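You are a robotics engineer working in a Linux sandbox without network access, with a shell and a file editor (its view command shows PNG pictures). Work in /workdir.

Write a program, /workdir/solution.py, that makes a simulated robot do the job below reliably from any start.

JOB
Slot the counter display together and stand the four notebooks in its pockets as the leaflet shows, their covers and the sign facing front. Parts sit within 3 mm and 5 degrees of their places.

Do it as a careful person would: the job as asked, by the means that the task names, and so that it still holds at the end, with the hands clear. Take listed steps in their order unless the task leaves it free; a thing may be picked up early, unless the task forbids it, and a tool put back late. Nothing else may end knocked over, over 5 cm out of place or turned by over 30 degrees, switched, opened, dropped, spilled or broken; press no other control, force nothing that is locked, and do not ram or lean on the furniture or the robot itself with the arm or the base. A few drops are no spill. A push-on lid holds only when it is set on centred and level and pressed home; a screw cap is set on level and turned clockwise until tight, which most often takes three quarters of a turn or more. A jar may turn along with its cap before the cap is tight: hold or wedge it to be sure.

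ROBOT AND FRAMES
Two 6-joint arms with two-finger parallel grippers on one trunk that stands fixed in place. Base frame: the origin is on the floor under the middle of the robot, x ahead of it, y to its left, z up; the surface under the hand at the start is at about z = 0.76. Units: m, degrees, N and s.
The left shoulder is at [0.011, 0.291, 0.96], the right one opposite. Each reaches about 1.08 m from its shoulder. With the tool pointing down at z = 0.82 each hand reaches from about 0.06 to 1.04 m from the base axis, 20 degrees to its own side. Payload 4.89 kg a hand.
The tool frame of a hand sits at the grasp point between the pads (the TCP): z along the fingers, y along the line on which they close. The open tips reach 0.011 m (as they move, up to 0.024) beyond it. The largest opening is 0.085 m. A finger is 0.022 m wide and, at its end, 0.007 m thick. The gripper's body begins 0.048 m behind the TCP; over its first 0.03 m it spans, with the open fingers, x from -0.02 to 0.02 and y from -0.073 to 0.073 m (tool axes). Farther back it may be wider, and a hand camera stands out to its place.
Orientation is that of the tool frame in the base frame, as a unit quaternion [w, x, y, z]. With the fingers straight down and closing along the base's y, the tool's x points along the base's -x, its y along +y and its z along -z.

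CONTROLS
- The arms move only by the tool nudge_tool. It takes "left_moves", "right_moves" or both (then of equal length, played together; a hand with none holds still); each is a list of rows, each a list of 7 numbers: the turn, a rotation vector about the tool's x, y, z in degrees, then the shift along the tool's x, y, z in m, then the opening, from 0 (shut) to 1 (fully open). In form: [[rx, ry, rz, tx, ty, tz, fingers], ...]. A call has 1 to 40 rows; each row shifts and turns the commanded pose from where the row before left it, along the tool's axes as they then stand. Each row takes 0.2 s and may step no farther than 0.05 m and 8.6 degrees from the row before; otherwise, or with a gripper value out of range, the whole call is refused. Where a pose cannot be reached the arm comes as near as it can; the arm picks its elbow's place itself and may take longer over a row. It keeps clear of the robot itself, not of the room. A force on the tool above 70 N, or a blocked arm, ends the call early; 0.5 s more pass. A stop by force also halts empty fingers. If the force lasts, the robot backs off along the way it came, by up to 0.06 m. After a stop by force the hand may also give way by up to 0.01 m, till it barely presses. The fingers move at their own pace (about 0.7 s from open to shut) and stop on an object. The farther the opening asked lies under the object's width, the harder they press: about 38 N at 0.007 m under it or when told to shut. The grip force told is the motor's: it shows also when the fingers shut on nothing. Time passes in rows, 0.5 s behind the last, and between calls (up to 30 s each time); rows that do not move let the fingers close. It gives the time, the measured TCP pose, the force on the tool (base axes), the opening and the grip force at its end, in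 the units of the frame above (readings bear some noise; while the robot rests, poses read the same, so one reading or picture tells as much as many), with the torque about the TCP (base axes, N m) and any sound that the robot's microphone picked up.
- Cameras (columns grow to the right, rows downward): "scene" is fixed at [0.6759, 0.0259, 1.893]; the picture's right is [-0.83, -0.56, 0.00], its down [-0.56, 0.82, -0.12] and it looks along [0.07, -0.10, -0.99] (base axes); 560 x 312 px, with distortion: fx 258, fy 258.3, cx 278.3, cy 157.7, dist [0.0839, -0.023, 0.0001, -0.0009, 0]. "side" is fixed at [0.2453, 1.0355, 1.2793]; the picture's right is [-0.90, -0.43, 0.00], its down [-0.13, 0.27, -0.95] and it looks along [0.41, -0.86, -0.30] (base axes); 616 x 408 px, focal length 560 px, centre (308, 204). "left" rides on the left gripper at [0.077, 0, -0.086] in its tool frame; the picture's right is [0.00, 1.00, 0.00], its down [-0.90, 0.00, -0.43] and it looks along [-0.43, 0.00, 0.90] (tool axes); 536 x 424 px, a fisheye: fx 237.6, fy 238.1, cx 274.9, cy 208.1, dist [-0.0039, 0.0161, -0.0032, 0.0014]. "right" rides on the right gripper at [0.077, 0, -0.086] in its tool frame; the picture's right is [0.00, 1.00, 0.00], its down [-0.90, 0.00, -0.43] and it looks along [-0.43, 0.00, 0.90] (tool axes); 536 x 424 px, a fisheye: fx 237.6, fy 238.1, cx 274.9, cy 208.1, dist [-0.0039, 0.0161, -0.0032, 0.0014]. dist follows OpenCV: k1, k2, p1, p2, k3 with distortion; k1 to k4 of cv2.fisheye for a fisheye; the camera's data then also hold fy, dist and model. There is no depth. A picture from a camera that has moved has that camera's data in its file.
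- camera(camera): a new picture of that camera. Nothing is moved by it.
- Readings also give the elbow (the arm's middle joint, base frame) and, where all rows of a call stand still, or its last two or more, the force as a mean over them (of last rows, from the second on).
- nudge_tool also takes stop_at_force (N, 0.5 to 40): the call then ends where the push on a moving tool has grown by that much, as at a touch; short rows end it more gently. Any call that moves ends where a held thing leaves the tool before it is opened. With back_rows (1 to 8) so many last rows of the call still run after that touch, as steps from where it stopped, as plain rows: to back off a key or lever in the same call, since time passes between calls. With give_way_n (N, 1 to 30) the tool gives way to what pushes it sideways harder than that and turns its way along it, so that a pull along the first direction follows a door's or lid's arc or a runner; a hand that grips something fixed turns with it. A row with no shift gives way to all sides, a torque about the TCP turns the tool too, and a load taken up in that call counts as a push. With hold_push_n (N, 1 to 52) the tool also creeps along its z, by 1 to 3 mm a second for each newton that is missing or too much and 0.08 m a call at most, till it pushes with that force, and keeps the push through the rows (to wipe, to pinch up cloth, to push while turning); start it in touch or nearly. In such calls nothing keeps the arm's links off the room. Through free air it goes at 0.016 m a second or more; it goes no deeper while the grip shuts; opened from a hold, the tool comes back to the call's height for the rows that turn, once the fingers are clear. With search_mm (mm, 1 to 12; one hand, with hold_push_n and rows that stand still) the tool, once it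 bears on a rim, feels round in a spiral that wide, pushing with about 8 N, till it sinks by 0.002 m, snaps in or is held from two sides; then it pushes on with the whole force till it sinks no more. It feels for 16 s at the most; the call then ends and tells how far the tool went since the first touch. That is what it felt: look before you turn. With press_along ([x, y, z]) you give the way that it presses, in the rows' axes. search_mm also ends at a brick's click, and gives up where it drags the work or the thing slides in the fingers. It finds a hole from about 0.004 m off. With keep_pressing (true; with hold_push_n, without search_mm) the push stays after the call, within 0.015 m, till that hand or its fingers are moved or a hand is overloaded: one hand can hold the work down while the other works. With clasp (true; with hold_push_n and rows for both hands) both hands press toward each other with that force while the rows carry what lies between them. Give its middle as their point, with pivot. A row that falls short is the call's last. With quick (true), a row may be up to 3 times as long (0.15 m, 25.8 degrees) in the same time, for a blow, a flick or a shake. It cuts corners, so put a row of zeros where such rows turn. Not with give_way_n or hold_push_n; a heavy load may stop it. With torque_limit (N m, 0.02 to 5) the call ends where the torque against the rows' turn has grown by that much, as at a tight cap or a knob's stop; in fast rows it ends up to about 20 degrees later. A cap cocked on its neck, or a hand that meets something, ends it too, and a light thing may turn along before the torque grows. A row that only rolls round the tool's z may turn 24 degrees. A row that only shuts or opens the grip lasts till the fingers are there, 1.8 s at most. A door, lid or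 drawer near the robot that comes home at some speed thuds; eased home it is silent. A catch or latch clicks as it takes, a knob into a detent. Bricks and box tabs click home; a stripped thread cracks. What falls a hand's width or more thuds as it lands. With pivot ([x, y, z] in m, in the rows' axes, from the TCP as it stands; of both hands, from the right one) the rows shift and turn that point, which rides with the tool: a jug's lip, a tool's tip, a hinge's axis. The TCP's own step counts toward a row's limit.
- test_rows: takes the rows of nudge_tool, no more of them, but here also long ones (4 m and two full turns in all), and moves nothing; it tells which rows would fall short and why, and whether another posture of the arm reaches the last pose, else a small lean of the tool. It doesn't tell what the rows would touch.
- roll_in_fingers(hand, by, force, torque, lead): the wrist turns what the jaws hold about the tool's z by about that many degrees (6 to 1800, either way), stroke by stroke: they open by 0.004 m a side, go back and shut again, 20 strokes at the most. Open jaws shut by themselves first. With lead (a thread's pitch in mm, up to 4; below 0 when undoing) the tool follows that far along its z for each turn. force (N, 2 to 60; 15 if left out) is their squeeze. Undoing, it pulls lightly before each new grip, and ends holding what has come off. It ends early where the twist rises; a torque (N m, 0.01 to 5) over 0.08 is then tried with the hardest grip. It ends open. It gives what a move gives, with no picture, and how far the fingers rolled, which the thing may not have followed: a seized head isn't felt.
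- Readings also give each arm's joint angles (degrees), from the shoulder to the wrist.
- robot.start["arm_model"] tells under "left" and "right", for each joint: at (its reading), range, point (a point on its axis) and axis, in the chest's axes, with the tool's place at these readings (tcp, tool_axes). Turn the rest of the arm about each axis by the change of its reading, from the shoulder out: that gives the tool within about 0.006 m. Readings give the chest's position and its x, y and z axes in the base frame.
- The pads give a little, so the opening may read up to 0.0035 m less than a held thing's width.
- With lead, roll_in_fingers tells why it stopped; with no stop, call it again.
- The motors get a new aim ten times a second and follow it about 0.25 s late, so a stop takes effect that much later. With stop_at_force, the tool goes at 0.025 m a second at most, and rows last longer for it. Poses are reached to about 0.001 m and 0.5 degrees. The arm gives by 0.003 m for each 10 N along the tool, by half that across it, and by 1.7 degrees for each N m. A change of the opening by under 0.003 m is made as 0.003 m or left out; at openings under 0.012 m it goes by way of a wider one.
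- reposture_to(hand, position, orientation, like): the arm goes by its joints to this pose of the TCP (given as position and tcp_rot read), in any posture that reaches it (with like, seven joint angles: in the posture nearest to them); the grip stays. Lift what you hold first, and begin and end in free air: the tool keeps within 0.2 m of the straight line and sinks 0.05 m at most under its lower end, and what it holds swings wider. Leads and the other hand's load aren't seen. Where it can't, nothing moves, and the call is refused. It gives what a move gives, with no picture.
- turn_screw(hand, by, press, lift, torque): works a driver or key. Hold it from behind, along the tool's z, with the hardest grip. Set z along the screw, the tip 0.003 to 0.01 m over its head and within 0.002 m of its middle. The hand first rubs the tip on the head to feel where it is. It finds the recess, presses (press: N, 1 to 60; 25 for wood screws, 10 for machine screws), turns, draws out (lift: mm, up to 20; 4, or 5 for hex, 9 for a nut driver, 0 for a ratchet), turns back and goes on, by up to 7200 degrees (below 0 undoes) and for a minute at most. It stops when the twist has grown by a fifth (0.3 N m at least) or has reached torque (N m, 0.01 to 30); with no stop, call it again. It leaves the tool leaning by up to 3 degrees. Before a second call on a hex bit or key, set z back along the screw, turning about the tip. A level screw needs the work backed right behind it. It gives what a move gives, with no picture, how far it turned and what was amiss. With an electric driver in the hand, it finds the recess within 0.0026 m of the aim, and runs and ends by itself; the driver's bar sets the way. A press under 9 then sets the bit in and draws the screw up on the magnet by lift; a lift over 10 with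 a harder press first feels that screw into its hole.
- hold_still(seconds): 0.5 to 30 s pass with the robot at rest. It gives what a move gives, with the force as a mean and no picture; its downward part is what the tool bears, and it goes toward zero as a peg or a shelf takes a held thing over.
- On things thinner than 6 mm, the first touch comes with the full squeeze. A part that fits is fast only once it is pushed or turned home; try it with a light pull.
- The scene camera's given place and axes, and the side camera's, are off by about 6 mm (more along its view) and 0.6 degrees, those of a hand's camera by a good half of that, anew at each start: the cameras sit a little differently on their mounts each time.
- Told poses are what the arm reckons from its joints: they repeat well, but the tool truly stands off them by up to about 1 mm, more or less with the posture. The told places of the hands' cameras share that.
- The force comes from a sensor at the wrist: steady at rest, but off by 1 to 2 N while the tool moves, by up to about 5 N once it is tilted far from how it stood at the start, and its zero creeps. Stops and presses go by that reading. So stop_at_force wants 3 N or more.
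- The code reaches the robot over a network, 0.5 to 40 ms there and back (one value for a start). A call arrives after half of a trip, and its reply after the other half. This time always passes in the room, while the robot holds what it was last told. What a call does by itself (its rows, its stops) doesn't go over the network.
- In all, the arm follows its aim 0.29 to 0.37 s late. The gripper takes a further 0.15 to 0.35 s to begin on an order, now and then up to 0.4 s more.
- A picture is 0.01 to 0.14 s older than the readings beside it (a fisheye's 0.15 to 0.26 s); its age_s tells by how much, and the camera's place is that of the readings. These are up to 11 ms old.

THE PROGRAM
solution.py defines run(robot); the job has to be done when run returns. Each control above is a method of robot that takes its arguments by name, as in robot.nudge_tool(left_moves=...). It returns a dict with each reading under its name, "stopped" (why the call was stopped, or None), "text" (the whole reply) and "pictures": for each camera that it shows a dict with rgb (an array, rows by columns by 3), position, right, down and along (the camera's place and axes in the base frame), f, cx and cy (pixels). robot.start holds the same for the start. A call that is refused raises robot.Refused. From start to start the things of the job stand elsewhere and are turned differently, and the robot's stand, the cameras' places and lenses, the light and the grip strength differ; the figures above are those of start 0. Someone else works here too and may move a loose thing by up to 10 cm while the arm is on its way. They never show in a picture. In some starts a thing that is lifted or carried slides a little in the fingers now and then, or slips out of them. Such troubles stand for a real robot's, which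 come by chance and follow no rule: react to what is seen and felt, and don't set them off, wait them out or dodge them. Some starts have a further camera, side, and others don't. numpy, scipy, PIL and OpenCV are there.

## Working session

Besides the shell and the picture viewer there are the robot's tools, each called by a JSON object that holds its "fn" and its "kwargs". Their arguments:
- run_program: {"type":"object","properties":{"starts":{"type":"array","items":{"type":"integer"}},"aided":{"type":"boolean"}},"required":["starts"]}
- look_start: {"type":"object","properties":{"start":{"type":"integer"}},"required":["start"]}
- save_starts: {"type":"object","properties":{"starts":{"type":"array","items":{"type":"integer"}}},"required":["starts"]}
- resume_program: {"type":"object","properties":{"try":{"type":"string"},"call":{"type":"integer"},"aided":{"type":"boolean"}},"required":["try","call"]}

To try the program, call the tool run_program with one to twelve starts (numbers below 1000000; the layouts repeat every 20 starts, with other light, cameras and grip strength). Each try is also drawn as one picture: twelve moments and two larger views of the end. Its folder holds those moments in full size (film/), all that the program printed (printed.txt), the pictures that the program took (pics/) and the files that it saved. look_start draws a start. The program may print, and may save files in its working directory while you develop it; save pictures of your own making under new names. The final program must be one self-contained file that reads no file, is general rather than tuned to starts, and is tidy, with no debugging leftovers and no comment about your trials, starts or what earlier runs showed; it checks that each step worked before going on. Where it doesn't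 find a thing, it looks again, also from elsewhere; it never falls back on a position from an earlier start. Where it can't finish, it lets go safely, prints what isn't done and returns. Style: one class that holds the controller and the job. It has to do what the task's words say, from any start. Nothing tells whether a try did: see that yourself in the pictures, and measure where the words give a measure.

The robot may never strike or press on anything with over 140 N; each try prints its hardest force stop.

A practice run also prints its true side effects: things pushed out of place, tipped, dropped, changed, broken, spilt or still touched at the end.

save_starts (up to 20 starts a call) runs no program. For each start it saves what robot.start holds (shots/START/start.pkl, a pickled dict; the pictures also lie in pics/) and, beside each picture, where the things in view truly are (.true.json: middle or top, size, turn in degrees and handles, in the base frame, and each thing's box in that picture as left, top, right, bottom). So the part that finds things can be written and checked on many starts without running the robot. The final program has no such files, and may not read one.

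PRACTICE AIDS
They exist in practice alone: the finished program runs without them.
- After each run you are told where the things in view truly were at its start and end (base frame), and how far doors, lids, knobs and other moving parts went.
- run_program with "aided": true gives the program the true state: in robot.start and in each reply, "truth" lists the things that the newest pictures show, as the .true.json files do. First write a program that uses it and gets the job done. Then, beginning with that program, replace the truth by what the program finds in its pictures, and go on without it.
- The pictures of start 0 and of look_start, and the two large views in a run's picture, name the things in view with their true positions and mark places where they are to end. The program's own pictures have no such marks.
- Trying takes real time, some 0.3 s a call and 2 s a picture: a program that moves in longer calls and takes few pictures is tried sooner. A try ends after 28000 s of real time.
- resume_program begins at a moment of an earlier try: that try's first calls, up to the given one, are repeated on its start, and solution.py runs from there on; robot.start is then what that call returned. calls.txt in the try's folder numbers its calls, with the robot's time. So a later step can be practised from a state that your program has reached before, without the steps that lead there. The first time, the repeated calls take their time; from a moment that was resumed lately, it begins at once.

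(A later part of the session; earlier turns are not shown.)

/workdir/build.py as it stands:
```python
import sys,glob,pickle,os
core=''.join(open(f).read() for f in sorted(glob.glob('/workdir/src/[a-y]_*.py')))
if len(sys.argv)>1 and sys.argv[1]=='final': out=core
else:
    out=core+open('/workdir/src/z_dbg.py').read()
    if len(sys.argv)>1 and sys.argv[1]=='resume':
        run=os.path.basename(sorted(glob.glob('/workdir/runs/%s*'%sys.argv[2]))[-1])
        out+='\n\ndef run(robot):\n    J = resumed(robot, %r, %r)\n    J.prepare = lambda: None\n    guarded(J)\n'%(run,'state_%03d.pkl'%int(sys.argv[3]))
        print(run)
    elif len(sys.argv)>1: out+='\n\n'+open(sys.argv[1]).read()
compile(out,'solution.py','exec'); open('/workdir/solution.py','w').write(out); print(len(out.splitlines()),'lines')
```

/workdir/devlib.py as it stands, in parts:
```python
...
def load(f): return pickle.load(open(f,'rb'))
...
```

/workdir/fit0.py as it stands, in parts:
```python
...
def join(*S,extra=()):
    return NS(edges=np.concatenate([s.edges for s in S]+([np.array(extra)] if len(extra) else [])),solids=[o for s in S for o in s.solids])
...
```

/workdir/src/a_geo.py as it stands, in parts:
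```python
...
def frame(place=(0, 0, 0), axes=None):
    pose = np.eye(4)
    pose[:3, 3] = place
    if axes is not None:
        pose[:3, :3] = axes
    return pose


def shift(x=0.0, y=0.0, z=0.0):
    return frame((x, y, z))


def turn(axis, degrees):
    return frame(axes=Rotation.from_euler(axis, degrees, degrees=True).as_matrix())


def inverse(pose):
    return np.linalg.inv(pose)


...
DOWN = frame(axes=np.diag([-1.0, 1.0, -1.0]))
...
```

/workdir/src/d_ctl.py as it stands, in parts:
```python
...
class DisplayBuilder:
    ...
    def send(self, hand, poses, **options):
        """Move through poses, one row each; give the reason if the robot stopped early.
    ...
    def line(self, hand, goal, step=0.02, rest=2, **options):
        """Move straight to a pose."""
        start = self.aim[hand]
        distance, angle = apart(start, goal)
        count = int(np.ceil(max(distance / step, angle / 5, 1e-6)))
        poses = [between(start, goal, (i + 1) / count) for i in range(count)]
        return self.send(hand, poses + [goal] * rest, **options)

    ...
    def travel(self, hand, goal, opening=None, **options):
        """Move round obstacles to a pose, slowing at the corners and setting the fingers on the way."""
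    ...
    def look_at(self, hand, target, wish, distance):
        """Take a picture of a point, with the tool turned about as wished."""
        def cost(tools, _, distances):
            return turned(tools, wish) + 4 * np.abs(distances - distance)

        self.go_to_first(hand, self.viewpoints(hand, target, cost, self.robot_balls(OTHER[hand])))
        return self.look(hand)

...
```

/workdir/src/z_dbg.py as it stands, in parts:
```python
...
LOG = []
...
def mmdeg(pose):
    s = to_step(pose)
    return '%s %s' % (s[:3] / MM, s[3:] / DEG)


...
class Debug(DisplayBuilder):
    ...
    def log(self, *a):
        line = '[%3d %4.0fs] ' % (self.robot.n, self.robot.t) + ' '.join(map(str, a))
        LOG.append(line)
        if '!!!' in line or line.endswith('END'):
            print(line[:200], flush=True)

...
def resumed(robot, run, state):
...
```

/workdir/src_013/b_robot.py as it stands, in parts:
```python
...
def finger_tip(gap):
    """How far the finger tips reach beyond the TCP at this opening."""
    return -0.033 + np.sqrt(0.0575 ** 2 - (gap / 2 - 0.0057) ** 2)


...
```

```bash
cd /workdir && grep -B12 -A3 "missed the sign" runs/015_start7/log.txt | cut -c1-240 | head -50; grep -B6 -A4 "get_past" runs/015_start{7,12}/log.txt | cut -c1-220; grep -h final runs/015_start{6,7,12}/log.txt
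```

```text
[358  892s] hold orange notebook vs seat [ 1.31  1.47 97.08] [0.09 0.07 0.05] | in hand [2.09 0.11 2.18] [-0.08  0.06 -0.  ] | holder [-0.32 -0.16  0.22] [0.04 0.04 0.1 ] sup 0.85 0.82 case 70
[361  895s] hold orange notebook vs seat [ 0.09 -0.14 78.67] [ 0.15  0.08 -0.01] | in hand [ 0.04  0.12 -0.26] [ 0.05  0.02 -0.03] | holder [ 0.17 -0.18 -0.16] [0.   0.01 0.03] sup 0.84 0.79 case 71
[362  898s] lower 4 vs seat [-0.9   0.08 65.07] [ 0.15  0.08 -0.01] dF [-0.2  0.3 -0.3]
[363  901s] lower 4 vs seat [-0.46 -1.14 35.07] [-0.12  0.08  0.23] dF [0.  0.2 0.3]
[365  905s] lower 4 vs seat [ 2.76 -0.31 21.98] [-0.12  0.08  0.23] dF [ 0.2 -0.4  0.4]
[366  906s] !!! get_past True
[367  910s] lower 4 vs seat [ 0.39 -0.22  0.97] [-0.09  0.08 -0.28] dF [0.2 0.5 1.2]
[371  915s] seated orange notebook True [-0.32  3.51  0.16] [1.74 0.03 0.93] sup 0.76 vs truth [ 1.87 -0.15 -0.98] yaw 0.8 tilt 0 case 72
[371  915s] === MOVE sign to base left x 0 z -47 lean 0 flip 1 cost 0.10
[377  933s] locate panel rack True agree [0.82 0.54] sup [0.42 0.2 ] moved [ 0.4   3.02 -0.92] [-0.09 -0.    1.03] vs truth [ 2.68  0.04 -2.02] yaw 1.3 tilt 0 case 73
[380  939s] locate panel rack True agree [0.88 0.48] sup [0.62 0.22] moved [ 0.73 -2.97  1.52] [ 0.11  0.06 -0.9 ] vs truth [-0.27 -0.88 -0.49] yaw 0.4 tilt 0 case 74
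[382  942s]   send left 19 {'stop_at_force': 6} err [  0.05   0.03 -72.47] [ 0.13 -0.05  0.16] F [-0.4 -0.3  2.1] gap 17.2 stopped in row 5 (left hand): the force on the tool changed by as much as was asked; the commanded pose now li []
[383  944s] !!! FAIL RuntimeError('the fingers missed the sign')
[383  944s] === MOVE sign to base left x 0 z -47 lean 0 flip 1 cost 0.10
[385  946s] locate panel rack True agree [0.82 0.56] sup [0.68 0.23] moved [0.01 4.08 0.47] [-0.08 -0.04  0.14] vs truth [ 3.83 -0.71 -0.02] yaw 0.6 tilt 0 case 75
[388  952s] locate panel rack True agree [0.88 0.54] sup [0.67 0.21] moved [-0.75 -4.1  -1.23] [ 0.1   0.01 -0.28] vs truth [-0.32 -0.14 -1.25] yaw 0.3 tilt 0 case 76
[390  955s]   send left 19 {'stop_at_force': 6} err [  0.14  -0.38 -73.35] [-0.12 -0.08 -0.08] F [-0.1 -0.6  1.7] gap 17.2 stopped in row 4 (left hand): the force on the tool changed by as much as was asked; the commanded pose now li []
[391  956s] !!! FAIL RuntimeError('the fingers missed the sign')
[391  956s] === MOVE sign to base left x 0 z -47 lean 0 flip 1 cost 0.10
[393  959s] locate panel rack True agree [0.84 0.57] sup [0.5  0.23] moved [ 0.23  3.7  -0.07] [-0.11 -0.04  0.65] vs truth [ 3.41 -0.21 -1.31] yaw 0.9 tilt 0 case 77
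[396  965s] locate panel rack True agree [0.88 0.55] sup [0.68 0.25] moved [ 0.01 -3.32  0.3 ] [ 0.1   0.07 -0.52] vs truth [ 0.08 -0.41 -1.01] yaw 0.4 tilt 0 case 78
[398  968s]   send left 19 {'stop_at_force': 6} err [ -0.35   0.06 -73.  ] [ 0.2  -0.19 -0.06] F [-0.7 -0.3  1.2] gap 17.2 stopped in row 4 (left hand): the force on the tool changed by as much as was asked; the commanded pose now li []
[399  969s] !!! FAIL RuntimeError('the fingers missed the sign')
[399  969s] === MOVE sign to base left x 0 z -47 lean 0 flip 1 cost 0.10
[401  972s] locate panel rack True agree [0.87 0.66] sup [0.71 0.56] moved [ 0.27 -0.32  0.53] [-0.02 -0.02 -0.1 ] vs truth [-0.22 -0.69 -0.48] yaw 0.3 tilt 0 case 79
[404  978s] locate panel rack True agree [0.91 0.72] sup [0.85 0.43] moved [ 0.06 -0.31 -0.  ] [0.04 0.04 0.37] vs truth [-0.54 -0.77 -0.48] yaw 0.7 tilt 0 case 80
runs/015_start7/log.txt-[262  667s] grip right x 0 z -11 lean 0 flip 1 gap 7.3 force 33.8
runs/015_start7/log.txt-[270  688s] hold green notebook vs seat [ -0.51  -0.71 102.84] [0.09 0.24 0.36] | in hand [0.48 0.35 1.48] [-0.08  0.23  0.09] | holder [ 1.01 -0.3  -0.95] [-0.   -0.   -0.03] sup 0.78 0.84 case 5
runs/015_start7/log.txt-[273  690s] hold green notebook vs seat [-0.86 -0.02 83.17] [ 0.18  0.2  -0.2 ] | in hand [ 0.15 -0.01 -0.1 ] [ 0.07 -0.03 -0.05] | holder [-0.14  0.02  0.07] [0.01 0.02 0.03] sup 0.76 0.83 case 5
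runs/015_start7/log.txt-[274  693s] lower 4 vs seat [-0.94  0.21 69.87] [ 0.18  0.2  -0.2 ] dF [-0.1 -0.2  0.2]
runs/015_start7/log.txt-[275  695s] lower 4 vs seat [-1.59  0.54 54.67] [ 0.18  0.36 -0.2 ] dF [0.  0.3 1.4]
runs/015_start7/log.txt-[277  699s] lower 4 vs seat [ 3.53  0.12 41.78] [-0.14 -0.29  0.2 ] dF [ 0.7 -0.1  1. ]
runs/015_start7/log.txt:[278  700s] !!! get_past True
runs/015_start7/log.txt-[279  705s] lower 4 vs seat [-0.15  0.43  0.17] [ 0.27  0.12 -0.28] dF [-0.3  0.4  1.5]
runs/015_start7/log.txt-[283  710s] seated green notebook True [-0.26 -1.1  -0.08] [-0.01 -0.12  0.29] sup 0.77 vs truth [ 0.39  0.28 -1.31] yaw 0.3 tilt 0 case 57
runs/015_start7/log.txt-[283  710s] === MOVE red notebook to base right x 0 z -4 lean -15 flip 1 cost 0.19
runs/015_start7/log.txt-[288  724s] locate notebook rack True agree [0.78 0.69] sup [0.72 0.74 0.77 0.69] moved [0.35 0.69 0.17] [-0.08  0.04 -0.22] vs truth [ 0.32  0.33 -1.16] yaw -0.6 tilt 0 case 58
--
runs/015_start7/log.txt-[352  875s] grip right x 0 z 0 lean -30 flip 1 gap 7.3 force 33.6
runs/015_start7/log.txt-[358  892s] hold orange notebook vs seat [ 1.31  1.47 97.08] [0.09 0.07 0.05] | in hand [2.09 0.11 2.18] [-0.08  0.06 -0.  ] | holder [-0.32 -0.16  0.22] [0.04 0.04 0.1 ] sup 0.85 0.82 case 70
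runs/015_start7/log.txt-[361  895s] hold orange notebook vs seat [ 0.09 -0.14 78.67] [ 0.15  0.08 -0.01] | in hand [ 0.04  0.12 -0.26] [ 0.05  0.02 -0.03] | holder [ 0.17 -0.18 -0.16] [0.   0.01 0.03] sup 0.84 0.79 case 
runs/015_start7/log.txt-[362  898s] lower 4 vs seat [-0.9   0.08 65.07] [ 0.15  0.08 -0.01] dF [-0.2  0.3 -0.3]
runs/015_start7/log.txt-[363  901s] lower 4 vs seat [-0.46 -1.14 35.07] [-0.12  0.08  0.23] dF [0.  0.2 0.3]
runs/015_start7/log.txt-[365  905s] lower 4 vs seat [ 2.76 -0.31 21.98] [-0.12  0.08  0.23] dF [ 0.2 -0.4  0.4]
runs/015_start7/log.txt:[366  906s] !!! get_past True
runs/015_start7/log.txt-[367  910s] lower 4 vs seat [ 0.39 -0.22  0.97] [-0.09  0.08 -0.28] dF [0.2 0.5 1.2]
runs/015_start7/log.txt-[371  915s] seated orange notebook True [-0.32  3.51  0.16] [1.74 0.03 0.93] sup 0.76 vs truth [ 1.87 -0.15 -0.98] yaw 0.8 tilt 0 case 72
runs/015_start7/log.txt-[371  915s] === MOVE sign to base left x 0 z -47 lean 0 flip 1 cost 0.10
runs/015_start7/log.txt-[377  933s] locate panel rack True agree [0.82 0.54] sup [0.42 0.2 ] moved [ 0.4   3.02 -0.92] [-0.09 -0.    1.03] vs truth [ 2.68  0.04 -2.02] yaw 1.3 tilt 0 case 73
--
runs/015_start12/log.txt-[374  992s] grip right x 0 z 0 lean -30 flip 1 gap 7.2 force 30.4
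runs/015_start12/log.txt-[381 1012s] hold orange notebook vs seat [ 0.23  0.29 96.32] [0.14 0.07 0.18] | in hand [0.44 0.24 1.01] [-0.    0.14  0.06] | holder [-0.2  -0.12 -0.28] [ 0.03 -0.02 -0.01] sup 0.80 0.79 case 71
runs/015_start12/log.txt-[384 1014s] hold orange notebook vs seat [-0.1   0.36 77.69] [0.14 0.08 0.16] | in hand [-0.42  0.15  0.21] [-0.01 -0.01  0.03] | holder [0.13 0.14 0.36] [-0.02  0.01  0.04] sup 0.81 0.80 case 72
runs/015_start12/log.txt-[385 1017s] lower 4 vs seat [-0.48  0.78 65.09] [0.14 0.08 0.16] dF [-0.1  0.1  0.1]
runs/015_start12/log.txt-[386 1021s] lower 4 vs seat [-1.06  1.04 37.49] [0.22 0.16 0.14] dF [0.  0.1 1.2]
runs/015_start12/log.txt-[388 1025s] lower 4 vs seat [ 1.05  0.36 24.79] [0.22 0.16 0.14] dF [0.4 0.  0.6]
runs/015_start12/log.txt:[389 1026s] !!! get_past True
runs/015_start12/log.txt-[390 1030s] lower 4 vs seat [-0.53 -0.5   0.29] [-0.14 -0.08 -0.27] dF [0.3 0.5 1.4]
runs/015_start12/log.txt-[394 1035s] seated orange notebook True [-0.33  0.05 -0.13] [ 0.24 -0.19 -0.42] sup 0.70 vs truth [-0.14  0.69 -1.12] yaw -0.4 tilt 0 case 73
runs/015_start12/log.txt-[394 1035s] === MOVE sign to base left x 0 z -47 lean 0 flip 0 cost 0.10
runs/015_start12/log.txt-[397 1046s] locate panel rack True agree [0.9  0.71] sup [0.78 0.86] moved [-0.1  -0.57  0.47] [-0.    0.07 -0.05] vs truth [-0.83  1.09 -1.04] yaw -0.3 tilt 0 case 74
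[430 1108s] final left cheek plywood cheek [ 0. -1.  0.] tilt 1
[430 1108s] final middle cheek plywood cheek [0. 0. 0.] tilt 1
[430 1108s] final right cheek plywood cheek [ 0. -1.  0.] tilt 1
[430 1108s] final low panel low cross panel [0.  0.  2.5] tilt 2
[430 1108s] final medium panel medium cross panel [ 0. -1.  2.] tilt 2
[430 1108s] final tall panel tall cross panel [ 0.  -1.   1.5] tilt 1
[430 1108s] final green notebook green display notebook [ 1.25 -1.5   0.  ] tilt 0
[430 1108s] final red notebook red display notebook [ 1.25 -0.5   0.  ] tilt 0
[430 1108s] final purple notebook purple display notebook [0.25 0.5  0.  ] tilt 0
[430 1108s] final orange notebook orange display notebook [ 1.25 -0.5   0.  ] tilt 0
[430 1108s] final sign display sign [ 0.  -1.   0.5] tilt 0
[434 1060s] final left cheek plywood cheek [ 0. -1.  0.] tilt 2
[434 1060s] final middle cheek plywood cheek [ 0. -1.  0.] tilt 1
[434 1060s] final right cheek plywood cheek [ 0. -1.  0.] tilt 1
[434 1060s] final low panel low cross panel [ 0.  -1.   1.5] tilt 1
[434 1060s] final medium panel medium cross panel [ 1. -1.  1.] tilt 1
[434 1060s] final tall panel tall cross panel [ 1.  -1.   2.5] tilt 1
[434 1060s] final green notebook green display notebook [-0.75 -0.5   0.  ] tilt 0
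[434 1060s] final red notebook red display notebook [ 0.25 -2.5   0.  ] tilt 0
[434 1060s] final purple notebook purple display notebook [ 0.25 -0.5   0.  ] tilt 0
[434 1060s] final orange notebook orange display notebook [ 0.25 -0.5   0.  ] tilt 0
[434 1060s] final sign display sign [ 1.  -1.   0.5] tilt 0
[430 1135s] final left cheek plywood cheek [ 0. -1.  0.] tilt 1
[430 1135s] final middle cheek plywood cheek [ 0. -1.  0.] tilt 1
[430 1135s] final right cheek plywood cheek [ 0. -1.  0.] tilt 1
[430 1135s] final low panel low cross panel [ 0.  -1.   0.5] tilt 1
[430 1135s] final medium panel medium cross panel [ 0. -1. -0.] tilt 1
[430 1135s] final tall panel tall cross panel [ 0.  -1.   0.5] tilt 1
[430 1135s] final green notebook green display notebook [ 1.25 -1.5   0.  ] tilt 0
[430 1135s] final red notebook red display notebook [ 0.25 -3.5   0.  ] tilt 0
[430 1135s] final purple notebook purple display notebook [ 1.25 -0.5   0.  ] tilt 0
[430 1135s] final orange notebook orange display notebook [ 0.25 -0.5   0.  ] tilt 0
[430 1135s] final sign display sign [ 0.  -1.   0.5] tilt 0
```

```bash
cd /workdir && cat > track.py <<'E'
import sys,glob,pickle,numpy as np
run=sorted(glob.glob('runs/%s*'%sys.argv[1]))[-1]; words=sys.argv[2:]
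last={}
for f in sorted(glob.glob(run+'/view_*.pkl')):
    d=pickle.load(open(f,'rb'))
    for t in d['truth'] or []:
        if any(w in t['name'] for w in words):
            key=t['name']+(str(round(t['centre'][1]*20)) if 'cheek' in t['name'] else '')
            v=(t['centre'],t['yaw'],t.get('tilt'),t.get('foot_top_z'))
            if last.get(key)!=v and abs(t['centre'][1])<0.23: print(f[-7:-4],t['name'],*v)
            last[key]=v
E
python3 track.py 015_start6 cross | head -70; grep "press y\|=== MOVE\|seated" runs/015_start6/log.txt | cut -c1-150
```

```text
038 low cross panel [0.718, 0.02, 0.873] -90.0 0 [0.846, 0.901]
040 low cross panel [0.718, 0.02, 0.857] -90.0 0 [0.829, 0.884]
042 low cross panel [0.718, 0.019, 0.808] -90.0 1 [0.78, 0.835]
045 medium cross panel [0.734, 0.02, 0.9] -90.0 0 [0.86, 0.94]
047 medium cross panel [0.734, 0.02, 0.882] -90.0 0 [0.842, 0.923]
049 low cross panel [0.718, 0.02, 0.808] -90.0 1 [0.78, 0.836]
049 medium cross panel [0.734, 0.019, 0.821] -90.0 2 [0.78, 0.862]
060 tall cross panel [0.75, 0.019, 0.924] -90.0 0 [0.871, 0.977]
062 tall cross panel [0.75, 0.019, 0.907] -90.0 0 [0.855, 0.96]
064 low cross panel [0.718, 0.02, 0.808] -90.0 1 [0.78, 0.835]
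064 tall cross panel [0.75, 0.019, 0.86] -90.0 1 [0.806, 0.913]
065 tall cross panel [0.75, 0.019, 0.86] -90.0 0 [0.806, 0.913]
066 low cross panel [0.719, 0.021, 0.81] -90.0 2 [0.78, 0.839]
066 medium cross panel [0.735, 0.02, 0.821] -90.0 2 [0.78, 0.863]
066 tall cross panel [0.751, 0.02, 0.834] -90.0 2 [0.78, 0.887]
105 low cross panel [0.719, 0.021, 0.81] -90.0 2 [0.78, 0.841]
105 medium cross panel [0.735, 0.02, 0.822] -90.0 2 [0.782, 0.862]
105 tall cross panel [0.751, 0.02, 0.834] -90.0 1 [0.782, 0.887]
[ 34   81s] === MOVE left cheek to base right x 12 z -7 lean 15 flip 0 cost 0.27
[ 60  147s] press y 126 level -20 force 14 -> -0.7
[ 62  149s] seated left cheek True [0.12 0.04 0.19] [-0.69  0.04 -0.21] sup 0.68 vs truth [ 0.21 -0.67 -2.26] yaw -0.3 tilt 1 case 15
[ 62  149s] === MOVE middle cheek to base right x 12 z -7 lean 0 flip 0 cost 0.14
[ 89  216s] press y 22 level -20 force 14 -> -0.8
[ 91  218s] seated middle cheek True [0.42 0.15 0.19] [-0.93  0.34 -0.46] sup 0.68 vs truth [ 0.63 -1.02 -1.88] yaw -0.6 tilt 1 case 21
[ 91  218s] === MOVE right cheek to base right x 6 z -15 lean 0 flip 0 cost 0.07
[116  278s] press y -80 level -20 force 14 -> -1.4
[118  281s] seated right cheek True [ 0.46 -0.01  0.03] [-0.33  0.06 -0.25] sup 0.68 vs truth [ 0.22 -1.47 -1.67] yaw -0.4 tilt 0 case 27
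[118  281s] === MOVE low panel to base left x 20 z 0 lean 0 flip 0 cost 0.34
[146  359s] press y 96 level -20 force 14 -> -0.1
[149  367s] press y -64 level -20 force 14 -> -0.0
[151  370s] seated low panel True [ 0.38 -0.55  0.18] [-1.58 -0.09 -0.  ] sup 0.87 vs truth [ 0.23  0.74 -0.41] yaw 0.1 tilt 1 case 33
[151  370s] === MOVE medium panel to base left x 20 z 3 lean 0 flip 0 cost 0.68
[178  441s] press y 96 level 6 force 20 -> 7.8
[181  449s] press y -64 level 6 force 20 -> 6.8
[184  458s] press y 96 level -20 force 14 -> 2.2
[187  466s] press y -64 level -20 force 14 -> 0.4
[190  476s] press y 96 level -25 force 26 -> 1.8
[193  485s] press y -64 level -25 force 26 -> 0.2
[195  488s] seated medium panel True [ 1.38 -0.19  0.06] [-0.89 -0.46  0.33] sup 0.52 vs truth [ 0.21 -0.14 -0.84] yaw 0.3 tilt 2 case 39
[195  488s] === MOVE sign to panel rack left x 0 z -47 lean 0 flip 0 cost 0.07
[218  542s] seated sign True [-0.61  0.21  0.47] [ 0.05  0.08 -0.06] sup 0.81 vs truth [-0.18  0.51 -0.92] yaw 0.2 tilt 0 case 44
[218  542s] === MOVE tall panel to base left x 0 z 3 lean 0 flip 0 cost 0.59
[251  622s] press y 96 level 19 force 20 -> 20.6
[254  631s] press y -64 level 19 force 20 -> 20.2
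[257  640s] press y 96 level 11 force 20 -> 15.9
[260  650s] press y -64 level 11 force 20 -> 11.8
[263  660s] press y 96 level 3 force 20 -> 14.6
[266  670s] press y -64 level 3 force 20 -> 3.8
[269  680s] press y 96 level -20 force 14 -> 4.9
[272  691s] press y -64 level -20 force 14 -> 1.2
[275  702s] press y 96 level -25 force 26 -> 3.3
[278  714s] press y -64 level -25 force 26 -> 0.9
[282  727s] press y 96 level -30 force 40 -> 1.5
[285  740s] press y -64 level -30 force 40 -> 0.5
[287  742s] seated tall panel True [ 1.29 -0.22 -0.25] [-0.08  0.16  0.59] sup 0.51 vs truth [ 0.16 -1.05 -0.82] yaw 0.7 tilt 2 case 51
[287  742s] === MOVE green notebook to base right x 0 z 0 lean 0 flip 1 cost 0.09
[311  806s] seated green notebook True [ 0.18 -0.13 -0.97] [ 0.18 -0.11  1.13] sup 0.63 vs truth [-1.45 -1.   -2.19] yaw 0.9 tilt 0 case 56
[311  806s] === MOVE red notebook to base right x 0 z -11 lean 0 flip 1 cost 0.11
[339  876s] seated red notebook True [-0.37 -1.14 -0.17] [-0.78  0.01 -0.17] sup 0.79 vs truth [-1.1  -1.11 -1.67] yaw -0.4 tilt 0 case 61
[339  876s] === MOVE purple notebook to base right x 0 z 0 lean 0 flip 1 cost 0.25
[366  941s] seated purple notebook True [ 0.07 -0.47  0.06] [ 0.08 -0.23  0.27] sup 0.83 vs truth [-0.24 -2.17 -1.49] yaw -0.1 tilt 0 case 66
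[366  941s] === MOVE orange notebook to base right x 0 z 0 lean -15 flip 1 cost 0.53
[395 1013s] seated orange notebook True [0.12 1.15 0.14] [ 0.15 -0.11 -0.76] sup 0.81 vs truth [-0.11 -1.57 -1.48] yaw -1.0 tilt 0 case 71
[395 1013s] === MOVE sign to base left x 0 z -32 lean 15 flip 0 cost 0.21
[423 1094s] press y 96 level -20 force 14 -> 0.2
[426 1100s] press y -64 level -20 force 14 -> 0.9
[428 1104s] seated sign True [ 0.81 -0.09  0.03] [ 0.14 -0.13 -0.67] sup 0.72 vs truth [ 1.24 -0.12 -1.02] yaw -0.4 tilt 0 case 77
```

```bash
cd /workdir && python3 track.py 015_start7 cross sign | awk '$7<0.9' | head -40; grep "press y\|=== MOVE\|lower [12]" runs/015_start7/log.txt | sed -n '10,$p' | cut -c1-130; python3 track.py 015_start12 cross | tail -12;  python3 track.py 015_start3 cross | tail -8; python3 track.py 013_start2 cross | tail -8
```

```text
038 low cross panel [0.668, 0.12, 0.874] -90.0 0 [0.846, 0.901]
040 low cross panel [0.668, 0.12, 0.857] -90.0 0 [0.83, 0.885]
042 low cross panel [0.668, 0.12, 0.808] -90.0 1 [0.78, 0.835]
045 medium cross panel [0.685, 0.121, 0.898] -90.0 0 [0.858, 0.938]
047 medium cross panel [0.685, 0.12, 0.881] -90.0 0 [0.841, 0.921]
049 medium cross panel [0.684, 0.12, 0.882] -90.0 0 [0.842, 0.922]
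051 medium cross panel [0.685, 0.121, 0.882] -90.0 1 [0.841, 0.922]
053 low cross panel [0.668, 0.12, 0.809] -90.0 2 [0.78, 0.837]
053 medium cross panel [0.685, 0.12, 0.82] -90.0 1 [0.78, 0.86]
068 low cross panel [0.668, 0.12, 0.808] -90.0 2 [0.78, 0.836]
068 medium cross panel [0.684, 0.12, 0.82] -90.0 1 [0.78, 0.86]
068 tall cross panel [0.701, 0.119, 0.833] -90.0 1 [0.78, 0.886]
075 low cross panel [0.668, 0.12, 0.808] -90.0 1 [0.78, 0.836]
099 medium cross panel [0.684, 0.12, 0.82] -90.0 0 [0.78, 0.86]
109 display sign [0.73, 0.121, 0.992] -90.0 0 [0.879, 1.105]
111 display sign [0.731, 0.119, 0.976] -90.0 0 [0.863, 1.088]
113 low cross panel [0.668, 0.12, 0.809] -90.0 1 [0.781, 0.838]
113 medium cross panel [0.685, 0.12, 0.821] -90.0 1 [0.78, 0.863]
113 tall cross panel [0.701, 0.12, 0.835] -90.0 1 [0.781, 0.888]
113 display sign [0.731, 0.12, 0.893] -90.0 0 [0.78, 1.005]
[115  284s] === MOVE low panel to base left x 20 z 0 lean 0 flip 0 cost 0.37
[137  348s] lower 13 vs seat [ 0.19  0.37 -0.97] [-0.21 -0.52 -0.15] dF [ 0.7 -0.2  0.8]
[144  371s] press y 197 level -20 force 14 -> -0.3
[147  379s] press y 37 level -20 force 14 -> -0.0
[149  382s] === MOVE medium panel to base left x -20 z 3 lean 0 flip 1 cost 0.72
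[175  440s] lower 13 vs seat [ 1.96 -0.44 21.73] [-0.19  0.01  0.35] dF [-1.9 -2.4  0.2]
[176  445s] lower 21 vs seat [ 0.44 -0.63 -0.44] [-0.27 -0.08  0.35] dF [1.8 1.  2.3]
[182  464s] press y 196 level -20 force 14 -> 0.3
[185  471s] press y 36 level -20 force 14 -> -0.2
[187  474s] === MOVE sign to panel rack left x 0 z 0 lean 0 flip 1 cost 0.06
[213  535s] === MOVE tall panel to base left x 0 z 3 lean 0 flip 0 cost 0.62
[233  594s] lower 13 vs seat [ 3.43  0.23 29.57] [ 0.12 -0.46 -0.  ] dF [ 0.  -3.5 -1.2]
[234  600s] lower 21 vs seat [2.28 0.4  0.27] [ 0.21 -0.38 -0.  ] dF [-0.5  2.8  1.9]
[242  621s] press y 197 level -20 force 14 -> 0.5
[245  628s] press y 37 level -20 force 14 -> -0.0
[250  637s] === MOVE green notebook to base right x 0 z -11 lean 0 flip 1 cost 0.05
[283  710s] === MOVE red notebook to base right x 0 z -4 lean -15 flip 1 cost 0.19
[311  778s] === MOVE purple notebook to base right x 0 z 0 lean 0 flip 1 cost 0.22
[340  845s] === MOVE orange notebook to base right x 0 z 0 lean -30 flip 1 cost 0.57
[371  915s] === MOVE sign to base left x 0 z -47 lean 0 flip 1 cost 0.10
[383  944s] === MOVE sign to base left x 0 z -47 lean 0 flip 1 cost 0.10
[391  956s] === MOVE sign to base left x 0 z -47 lean 0 flip 1 cost 0.10
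[399  969s] === MOVE sign to base left x 0 z -47 lean 0 flip 1 cost 0.10
[418 1018s] lower 13 vs seat [0.71 0.38 0.58] [ 0.1  -0.18 -0.17] dF [-1.  -0.2  2.2]
[426 1043s] press y 196 level -20 force 14 -> 0.1
[430 1053s] press y 36 level -20 force 14 -> 0.2
045 medium cross panel [0.734, 0.069, 0.897] -90.0 0 [0.857, 0.937]
047 medium cross panel [0.734, 0.069, 0.882] -90.0 0 [0.842, 0.922]
049 medium cross panel [0.735, 0.07, 0.882] -90.0 0 [0.842, 0.922]
051 low cross panel [0.718, 0.069, 0.808] -90.0 1 [0.78, 0.836]
051 medium cross panel [0.734, 0.069, 0.821] -90.0 2 [0.78, 0.861]
062 tall cross panel [0.75, 0.069, 0.925] -90.0 0 [0.872, 0.977]
064 tall cross panel [0.75, 0.069, 0.907] -90.0 0 [0.854, 0.959]
066 low cross panel [0.718, 0.069, 0.808] -90.0 1 [0.78, 0.835]
066 medium cross panel [0.734, 0.069, 0.821] -90.0 1 [0.781, 0.861]
066 tall cross panel [0.75, 0.069, 0.833] -90.0 2 [0.78, 0.885]
098 medium cross panel [0.734, 0.069, 0.82] -90.0 1 [0.78, 0.861]
098 tall cross panel [0.75, 0.069, 0.833] -90.0 1 [0.78, 0.885]
051 low cross panel [0.718, 0.019, 0.808] -90.0 1 [0.78, 0.835]
051 medium cross panel [0.734, 0.019, 0.82] -90.0 2 [0.78, 0.861]
065 tall cross panel [0.75, 0.017, 0.92] -90.0 1 [0.866, 0.974]
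067 tall cross panel [0.75, 0.019, 0.906] -90.0 1 [0.853, 0.959]
069 low cross panel [0.718, 0.02, 0.808] -90.0 2 [0.781, 0.836]
069 medium cross panel [0.734, 0.02, 0.822] -90.0 2 [0.781, 0.862]
069 tall cross panel [0.75, 0.019, 0.832] -90.0 0 [0.78, 0.885]
076 tall cross panel [0.75, 0.019, 0.833] -90.0 0 [0.78, 0.885]
089 tall cross panel [0.8, -0.082, 0.833] -90.0 2 [0.78, 0.887]
101 low cross panel [0.768, -0.081, 0.808] -90.0 2 [0.78, 0.836]
101 medium cross panel [0.784, -0.082, 0.821] -90.0 0 [0.78, 0.861]
107 medium cross panel [0.784, -0.082, 0.821] -90.0 0 [0.781, 0.861]
113 medium cross panel [0.784, -0.082, 0.821] -90.0 0 [0.78, 0.861]
121 low cross panel [0.768, -0.081, 0.808] -90.0 2 [0.78, 0.835]
121 medium cross panel [0.784, -0.081, 0.822] -90.0 1 [0.781, 0.863]
121 tall cross panel [0.8, -0.082, 0.834] -90.0 1 [0.781, 0.886]
```

```bash
cd /workdir && cat > x21.py <<'E'
def poll(J, word, near, cam='right'):
    J.robot.camera(camera=cam)
    T = [t for t in J.robot.truth if word in t['name'] and 'holder' not in t['name']]
    t = min(T, key=lambda t: np.linalg.norm(np.subtract(t['centre'], near)))
    J.log('truth', t)
    return t

def run(robot):
    J = resumed(robot, '015_start1', 'state_047.pkl')
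    try:
        hand = 'right'
        part = J.parts[0]
        J.bodies = [b for b in J.bodies if b is not part]
        J.opening[hand] = 0
        J.line(hand, shift(z=0.12) @ J.aim[hand])
        c = np.array([0.836, -0.24, 0.762])
        J.look_at(hand, c, DOWN, 0.25)
        t = poll(J, 'cheek', c)
        for gap, force, move in ((0, 5, shift(0.03, 0)), (0, 12, shift(-0.03, 0)), (0.05, 6, shift(0.0, 0.03)), (0.05, 6, turn('z', 30)), (0.05, 15, turn('z', -30))):
            c = np.array(t['centre'])
            tool = frame(c + (0, 0, 0.002 + finger_tip(gap))) @ DOWN
            J.travel(hand, shift(z=0.02) @ tool, gap)
            r = J.line(hand, shift(z=-0.02) @ tool, 0.003, 0, stop_at_force=3)
            J.log('touch', mmdeg(inverse(tool) @ J.tool(hand)), J.force(hand), r)
            J.send(hand, [J.aim[hand]] * 5, hold_push_n=force)
            J.log('push', mmdeg(inverse(tool) @ J.tool(hand)), J.force(hand), J.gap(hand), J.reading['text'][-400:])
            p = frame(J.aim[hand][:3, 3])
            J.line(hand, p @ move @ inverse(p) @ J.aim[hand], 0.005, hold_push_n=force)
            J.log('drag', gap, force, mmdeg(move), '->', mmdeg(inverse(tool) @ J.tool(hand)), J.force(hand), J.reading[hand + '_wrist_torque'], J.gap(hand))
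            J.line(hand, shift(z=0.04) @ J.aim[hand], 0.01)
            t = poll(J, 'cheek', c)
    except Exception:
        J.log(traceback.format_exc())
    print('\n'.join(l[:600] for l in LOG))
E
python3 build.py x21.py
```

```text
1835 lines
```

{"fn": "resume_program", "kwargs": {"try": "runs/015_start1", "call": 47, "aided": true}}

```text
start 1: the program ran to its end; ended at 177 s after 34 calls; force stops 0; side effects: none; picture: runs/016_start1/film.png
truly, at the start (base frame, m): plywood cheek middle [0.716, -0.226, 0.816], turned -121.0 degrees; plywood cheek middle [0.695, -0.26, 0.816], turned -121.0 degrees; plywood cheek middle [0.674, -0.294, 0.816], turned -121.0 degrees; low cross panel middle [0.63, 0.297, 0.795], turned -91.0 degrees; medium cross panel middle [0.68, 0.296, 0.808], turned -91.0 degrees; tall cross panel middle [0.73, 0.295, 0.82], turned -91.0 degrees; display sign middle [0.777, 0.294, 0.881], turned -91.0 degrees; green display notebook middle [0.739, -0.404, 0.841], turned -107.0 degrees; purple display notebook middle [0.787, -0.419, 0.841], turned -107.0 degrees; red display notebook middle [0.834, -0.434, 0.841], turned -107.0 degrees; orange display notebook middle [0.882, -0.449, 0.841], turned -107.0 degrees; display base middle [0.75, -0.03, 0.785], turned -90.0 degrees; panel holder middle [0.705, 0.295, 0.775], turned -91.0 degrees; cheek holder middle [0.695, -0.26, 0.773], turned -121.0 degrees; notebook holder middle [0.811, -0.426, 0.781], turned -107.0 degrees
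truly, at the end (base frame, m): plywood cheek middle [0.833, -0.217, 0.762], turned -91.0 degrees; plywood cheek middle [0.695, -0.261, 0.816], turned -121.0 degrees; plywood cheek middle [0.674, -0.295, 0.816], turned -121.0 degrees; low cross panel middle [0.63, 0.297, 0.795], turned -91.0 degrees; medium cross panel middle [0.68, 0.296, 0.808], turned -91.0 degrees; tall cross panel middle [0.73, 0.295, 0.82], turned -91.0 degrees; display sign middle [0.777, 0.294, 0.881], turned -91.0 degrees; green display notebook middle [0.739, -0.404, 0.841], turned -107.0 degrees; purple display notebook middle [0.787, -0.419, 0.841], turned -107.0 degrees; red display notebook middle [0.834, -0.434, 0.841], turned -107.0 degrees; orange display notebook middle [0.882, -0.449, 0.841], turned -107.0 degrees; cheek holder middle [0.695, -0.261, 0.773], turned -121.0 degrees; display base middle [0.75, -0.03, 0.785], turned -90.0 degrees; notebook holder middle [0.811, -0.426, 0.781], turned -107.0 degrees; leaflet middle [1.012, -0.029, 0.893], turned -92.0 degrees; panel holder middle [0.705, 0.295, 0.775], turned -91.0 degrees
9 0.7] gap 50.4 stopped in row 10 (right hand): the force on the tool changed by as much as was asked; the commanded pose now  []
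[ 71  158s] touch [-0.3  -0.4   0.66] [0.   0.   0.23] [0.4 0.9 0.7] stopped in row 10 (right hand): the force on the tool changed by as much as was asked; the commanded pose now lies on the row's line, as far along as the tool got
[ 72  160s] push [-0.3  -0.3   0.76] [0.11 0.   0.23] [-1.4  0.4  6.2] 0.0504 ht_mean force: [-1.12, 0.39, 5.28]
right_wrist_torque: [-0.11, 0.09, -0.01]
right_finger_gap: 0.0504
right_grasp_force: 0.6
right_joint angles: [5.0, 53.8, 0.0, 64.3, 118.1, 90.1, 5.2]
right_elbow: [0.4011, -0.3831, 1.211]
right joints allow a turn about the tool's z of: [170.0, -180.0]
chest position: [-0.0001, 0.0001, 0.9599]
chest axes: [[1.0, 0.0, 0.0002], [0.0, 1.0, 0.0], [-0.0002, 0.0, 1.0]]
[ 73  162s] drag 0.05 6 [0. 0. 0.] [ 0.  0. 30.] -> [-0.5   0.    0.76] [  0.     0.   -30.02] [-0.4  0.3  4.9] [-0.05, 0.06, -0.11] 0.0508
[ 75  164s] truth {'name': 'plywood cheek', 'centre': [0.834, -0.218, 0.762], 'size': [0.004, 0.092, 0.096], 'yaw': -90.0, 'tilt': 90, 'foot_top_z': [0.76, 0.764]}
[ 77  170s]   send right 14 {'stop_at_force': 3} err [  0.1   -0.1  -19.24] [ 0.11  0.11 -0.11] F [1.2 0.4 1. ] gap 50.4 stopped in row 9 (right hand): the force on the tool changed by as much as was asked; the commanded pose now l []
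[ 77  170s] touch [ 0.1  -0.1   0.76] [ 0.11  0.11 -0.11] [1.2 0.4 1. ] stopped in row 9 (right hand): the force on the tool changed by as much as was asked; the commanded pose now lies on the row's line, as far along as the tool got
[ 78  172s] push [-0.6  -0.5   0.76] [ 0.11  0.   -0.23] [-3.2 -1.8 13.2] 0.0492 rce: [-2.42, -0.38, 12.38]
right_wrist_torque: [-0.04, 0.27, -0.02]
right_finger_gap: 0.0492
right_grasp_force: 3.8
right_joint angles: [5.0, 53.9, 0.0, 64.2, 118.1, 90.0, 4.8]
right_elbow: [0.4009, -0.3831, 1.2111]
right joints allow a turn about the tool's z of: [170.0, -180.0]
chest position: [-0.0003, 0.0002, 0.9599]
chest axes: [[1.0, 0.0, 0.0005], [0.0, 1.0, -0.0001], [-0.0005, 0.0001, 1.0]]
[ 79  174s] drag 0.05 15 [0. 0. 0.] [  0.   0. -30.] -> [-2.1  -1.2   0.86] [ 0.23 -0.12 29.32] [ 1.7 -2.5 14.3] [-0.14, 0.17, 0.26] 0.0492
[ 80  176s]   send right 7 {} err [1.2  0.08 8.74] [0.06 0.13 0.05] F [ 0.4  0.8 -0.7] gap 50.8  []
[ 81  176s] truth {'name': 'plywood cheek', 'centre': [0.833, -0.217, 0.762], 'size': [0.004, 0.092, 0.096], 'yaw': -91.0, 'tilt': 90, 'foot_top_z': [0.76, 0.764]}
```

```bash
cd /workdir && grep "^\[" runs/016_start1/printed.txt | grep "truth\|drag\|touch" | cut -c1-200
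```

```text
[ 51  120s] truth {'name': 'plywood cheek', 'centre': [0.836, -0.24, 0.762], 'size': [0.004, 0.092, 0.096], 'yaw': -87.0, 'tilt': 90, 'foot_top_z': [0.76, 0.764]}
[ 53  125s] touch [-0.3  -0.2   0.72] [-0.11  0.11  0.23] [0.2 0.1 0.6] stopped in row 10 (right hand): the force on the tool changed by as much as was asked; the commanded pose now lies on the row's 
[ 55  130s] drag 0 5 [30.  0.  0.] [0. 0. 0.] -> [-29.7   -0.2    0.72] [-0.11  0.11  0.23] [-2.3  0.5  4.7] [-0.06, 0.05, -0.03] 0.0
[ 57  132s] truth {'name': 'plywood cheek', 'centre': [0.861, -0.24, 0.762], 'size': [0.004, 0.092, 0.096], 'yaw': -91.0, 'tilt': 90, 'foot_top_z': [0.76, 0.764]}
[ 59  136s] touch [-0.5   0.1   0.92] [-0.11  0.11 -0.34] [0.4 0.1 0.2] stopped in row 9 (right hand): the force on the tool changed by as much as was asked; the commanded pose now lies on the row's l
[ 61  140s] drag 0 12 [-30.   0.   0.] [0. 0. 0.] -> [27.   -0.3   1.02] [-0.11 -0.46 -0.34] [ 6.3 -0.5 12.2] [0.07, 0.18, -0.03] 0.0
[ 63  142s] truth {'name': 'plywood cheek', 'centre': [0.833, -0.24, 0.762], 'size': [0.004, 0.092, 0.096], 'yaw': -91.0, 'tilt': 90, 'foot_top_z': [0.76, 0.764]}
[ 65  147s] touch [ 0.7  -0.4   0.76] [0.11 0.11 0.23] [-0.1  0.3  0.6] stopped in row 10 (right hand): the force on the tool changed by as much as was asked; the commanded pose now lies on the row's 
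[ 67  151s] drag 0.05 6 [ 0. 30.  0.] [0. 0. 0.] -> [-0.3  30.2   0.86] [ 0.   -0.11  0.23] [ 0.6 -0.1  5.6] [0.03, 0.12, -0.01] 0.0508
[ 69  153s] truth {'name': 'plywood cheek', 'centre': [0.834, -0.218, 0.762], 'size': [0.004, 0.092, 0.096], 'yaw': -91.0, 'tilt': 90, 'foot_top_z': [0.76, 0.764]}
[ 71  158s] touch [-0.3  -0.4   0.66] [0.   0.   0.23] [0.4 0.9 0.7] stopped in row 10 (right hand): the force on the tool changed by as much as was asked; the commanded pose now lies on the row's lin
[ 73  162s] drag 0.05 6 [0. 0. 0.] [ 0.  0. 30.] -> [-0.5   0.    0.76] [  0.     0.   -30.02] [-0.4  0.3  4.9] [-0.05, 0.06, -0.11] 0.0508
[ 75  164s] truth {'name': 'plywood cheek', 'centre': [0.834, -0.218, 0.762], 'size': [0.004, 0.092, 0.096], 'yaw': -90.0, 'tilt': 90, 'foot_top_z': [0.76, 0.764]}
[ 77  170s] touch [ 0.1  -0.1   0.76] [ 0.11  0.11 -0.11] [1.2 0.4 1. ] stopped in row 9 (right hand): the force on the tool changed by as much as was asked; the commanded pose now lies on the row's l
[ 79  174s] drag 0.05 15 [0. 0. 0.] [  0.   0. -30.] -> [-2.1  -1.2   0.86] [ 0.23 -0.12 29.32] [ 1.7 -2.5 14.3] [-0.14, 0.17, 0.26] 0.0492
[ 81  176s] truth {'name': 'plywood cheek', 'centre': [0.833, -0.217, 0.762], 'size': [0.004, 0.092, 0.096], 'yaw': -91.0, 'tilt': 90, 'foot_top_z': [0.76, 0.764]}
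```

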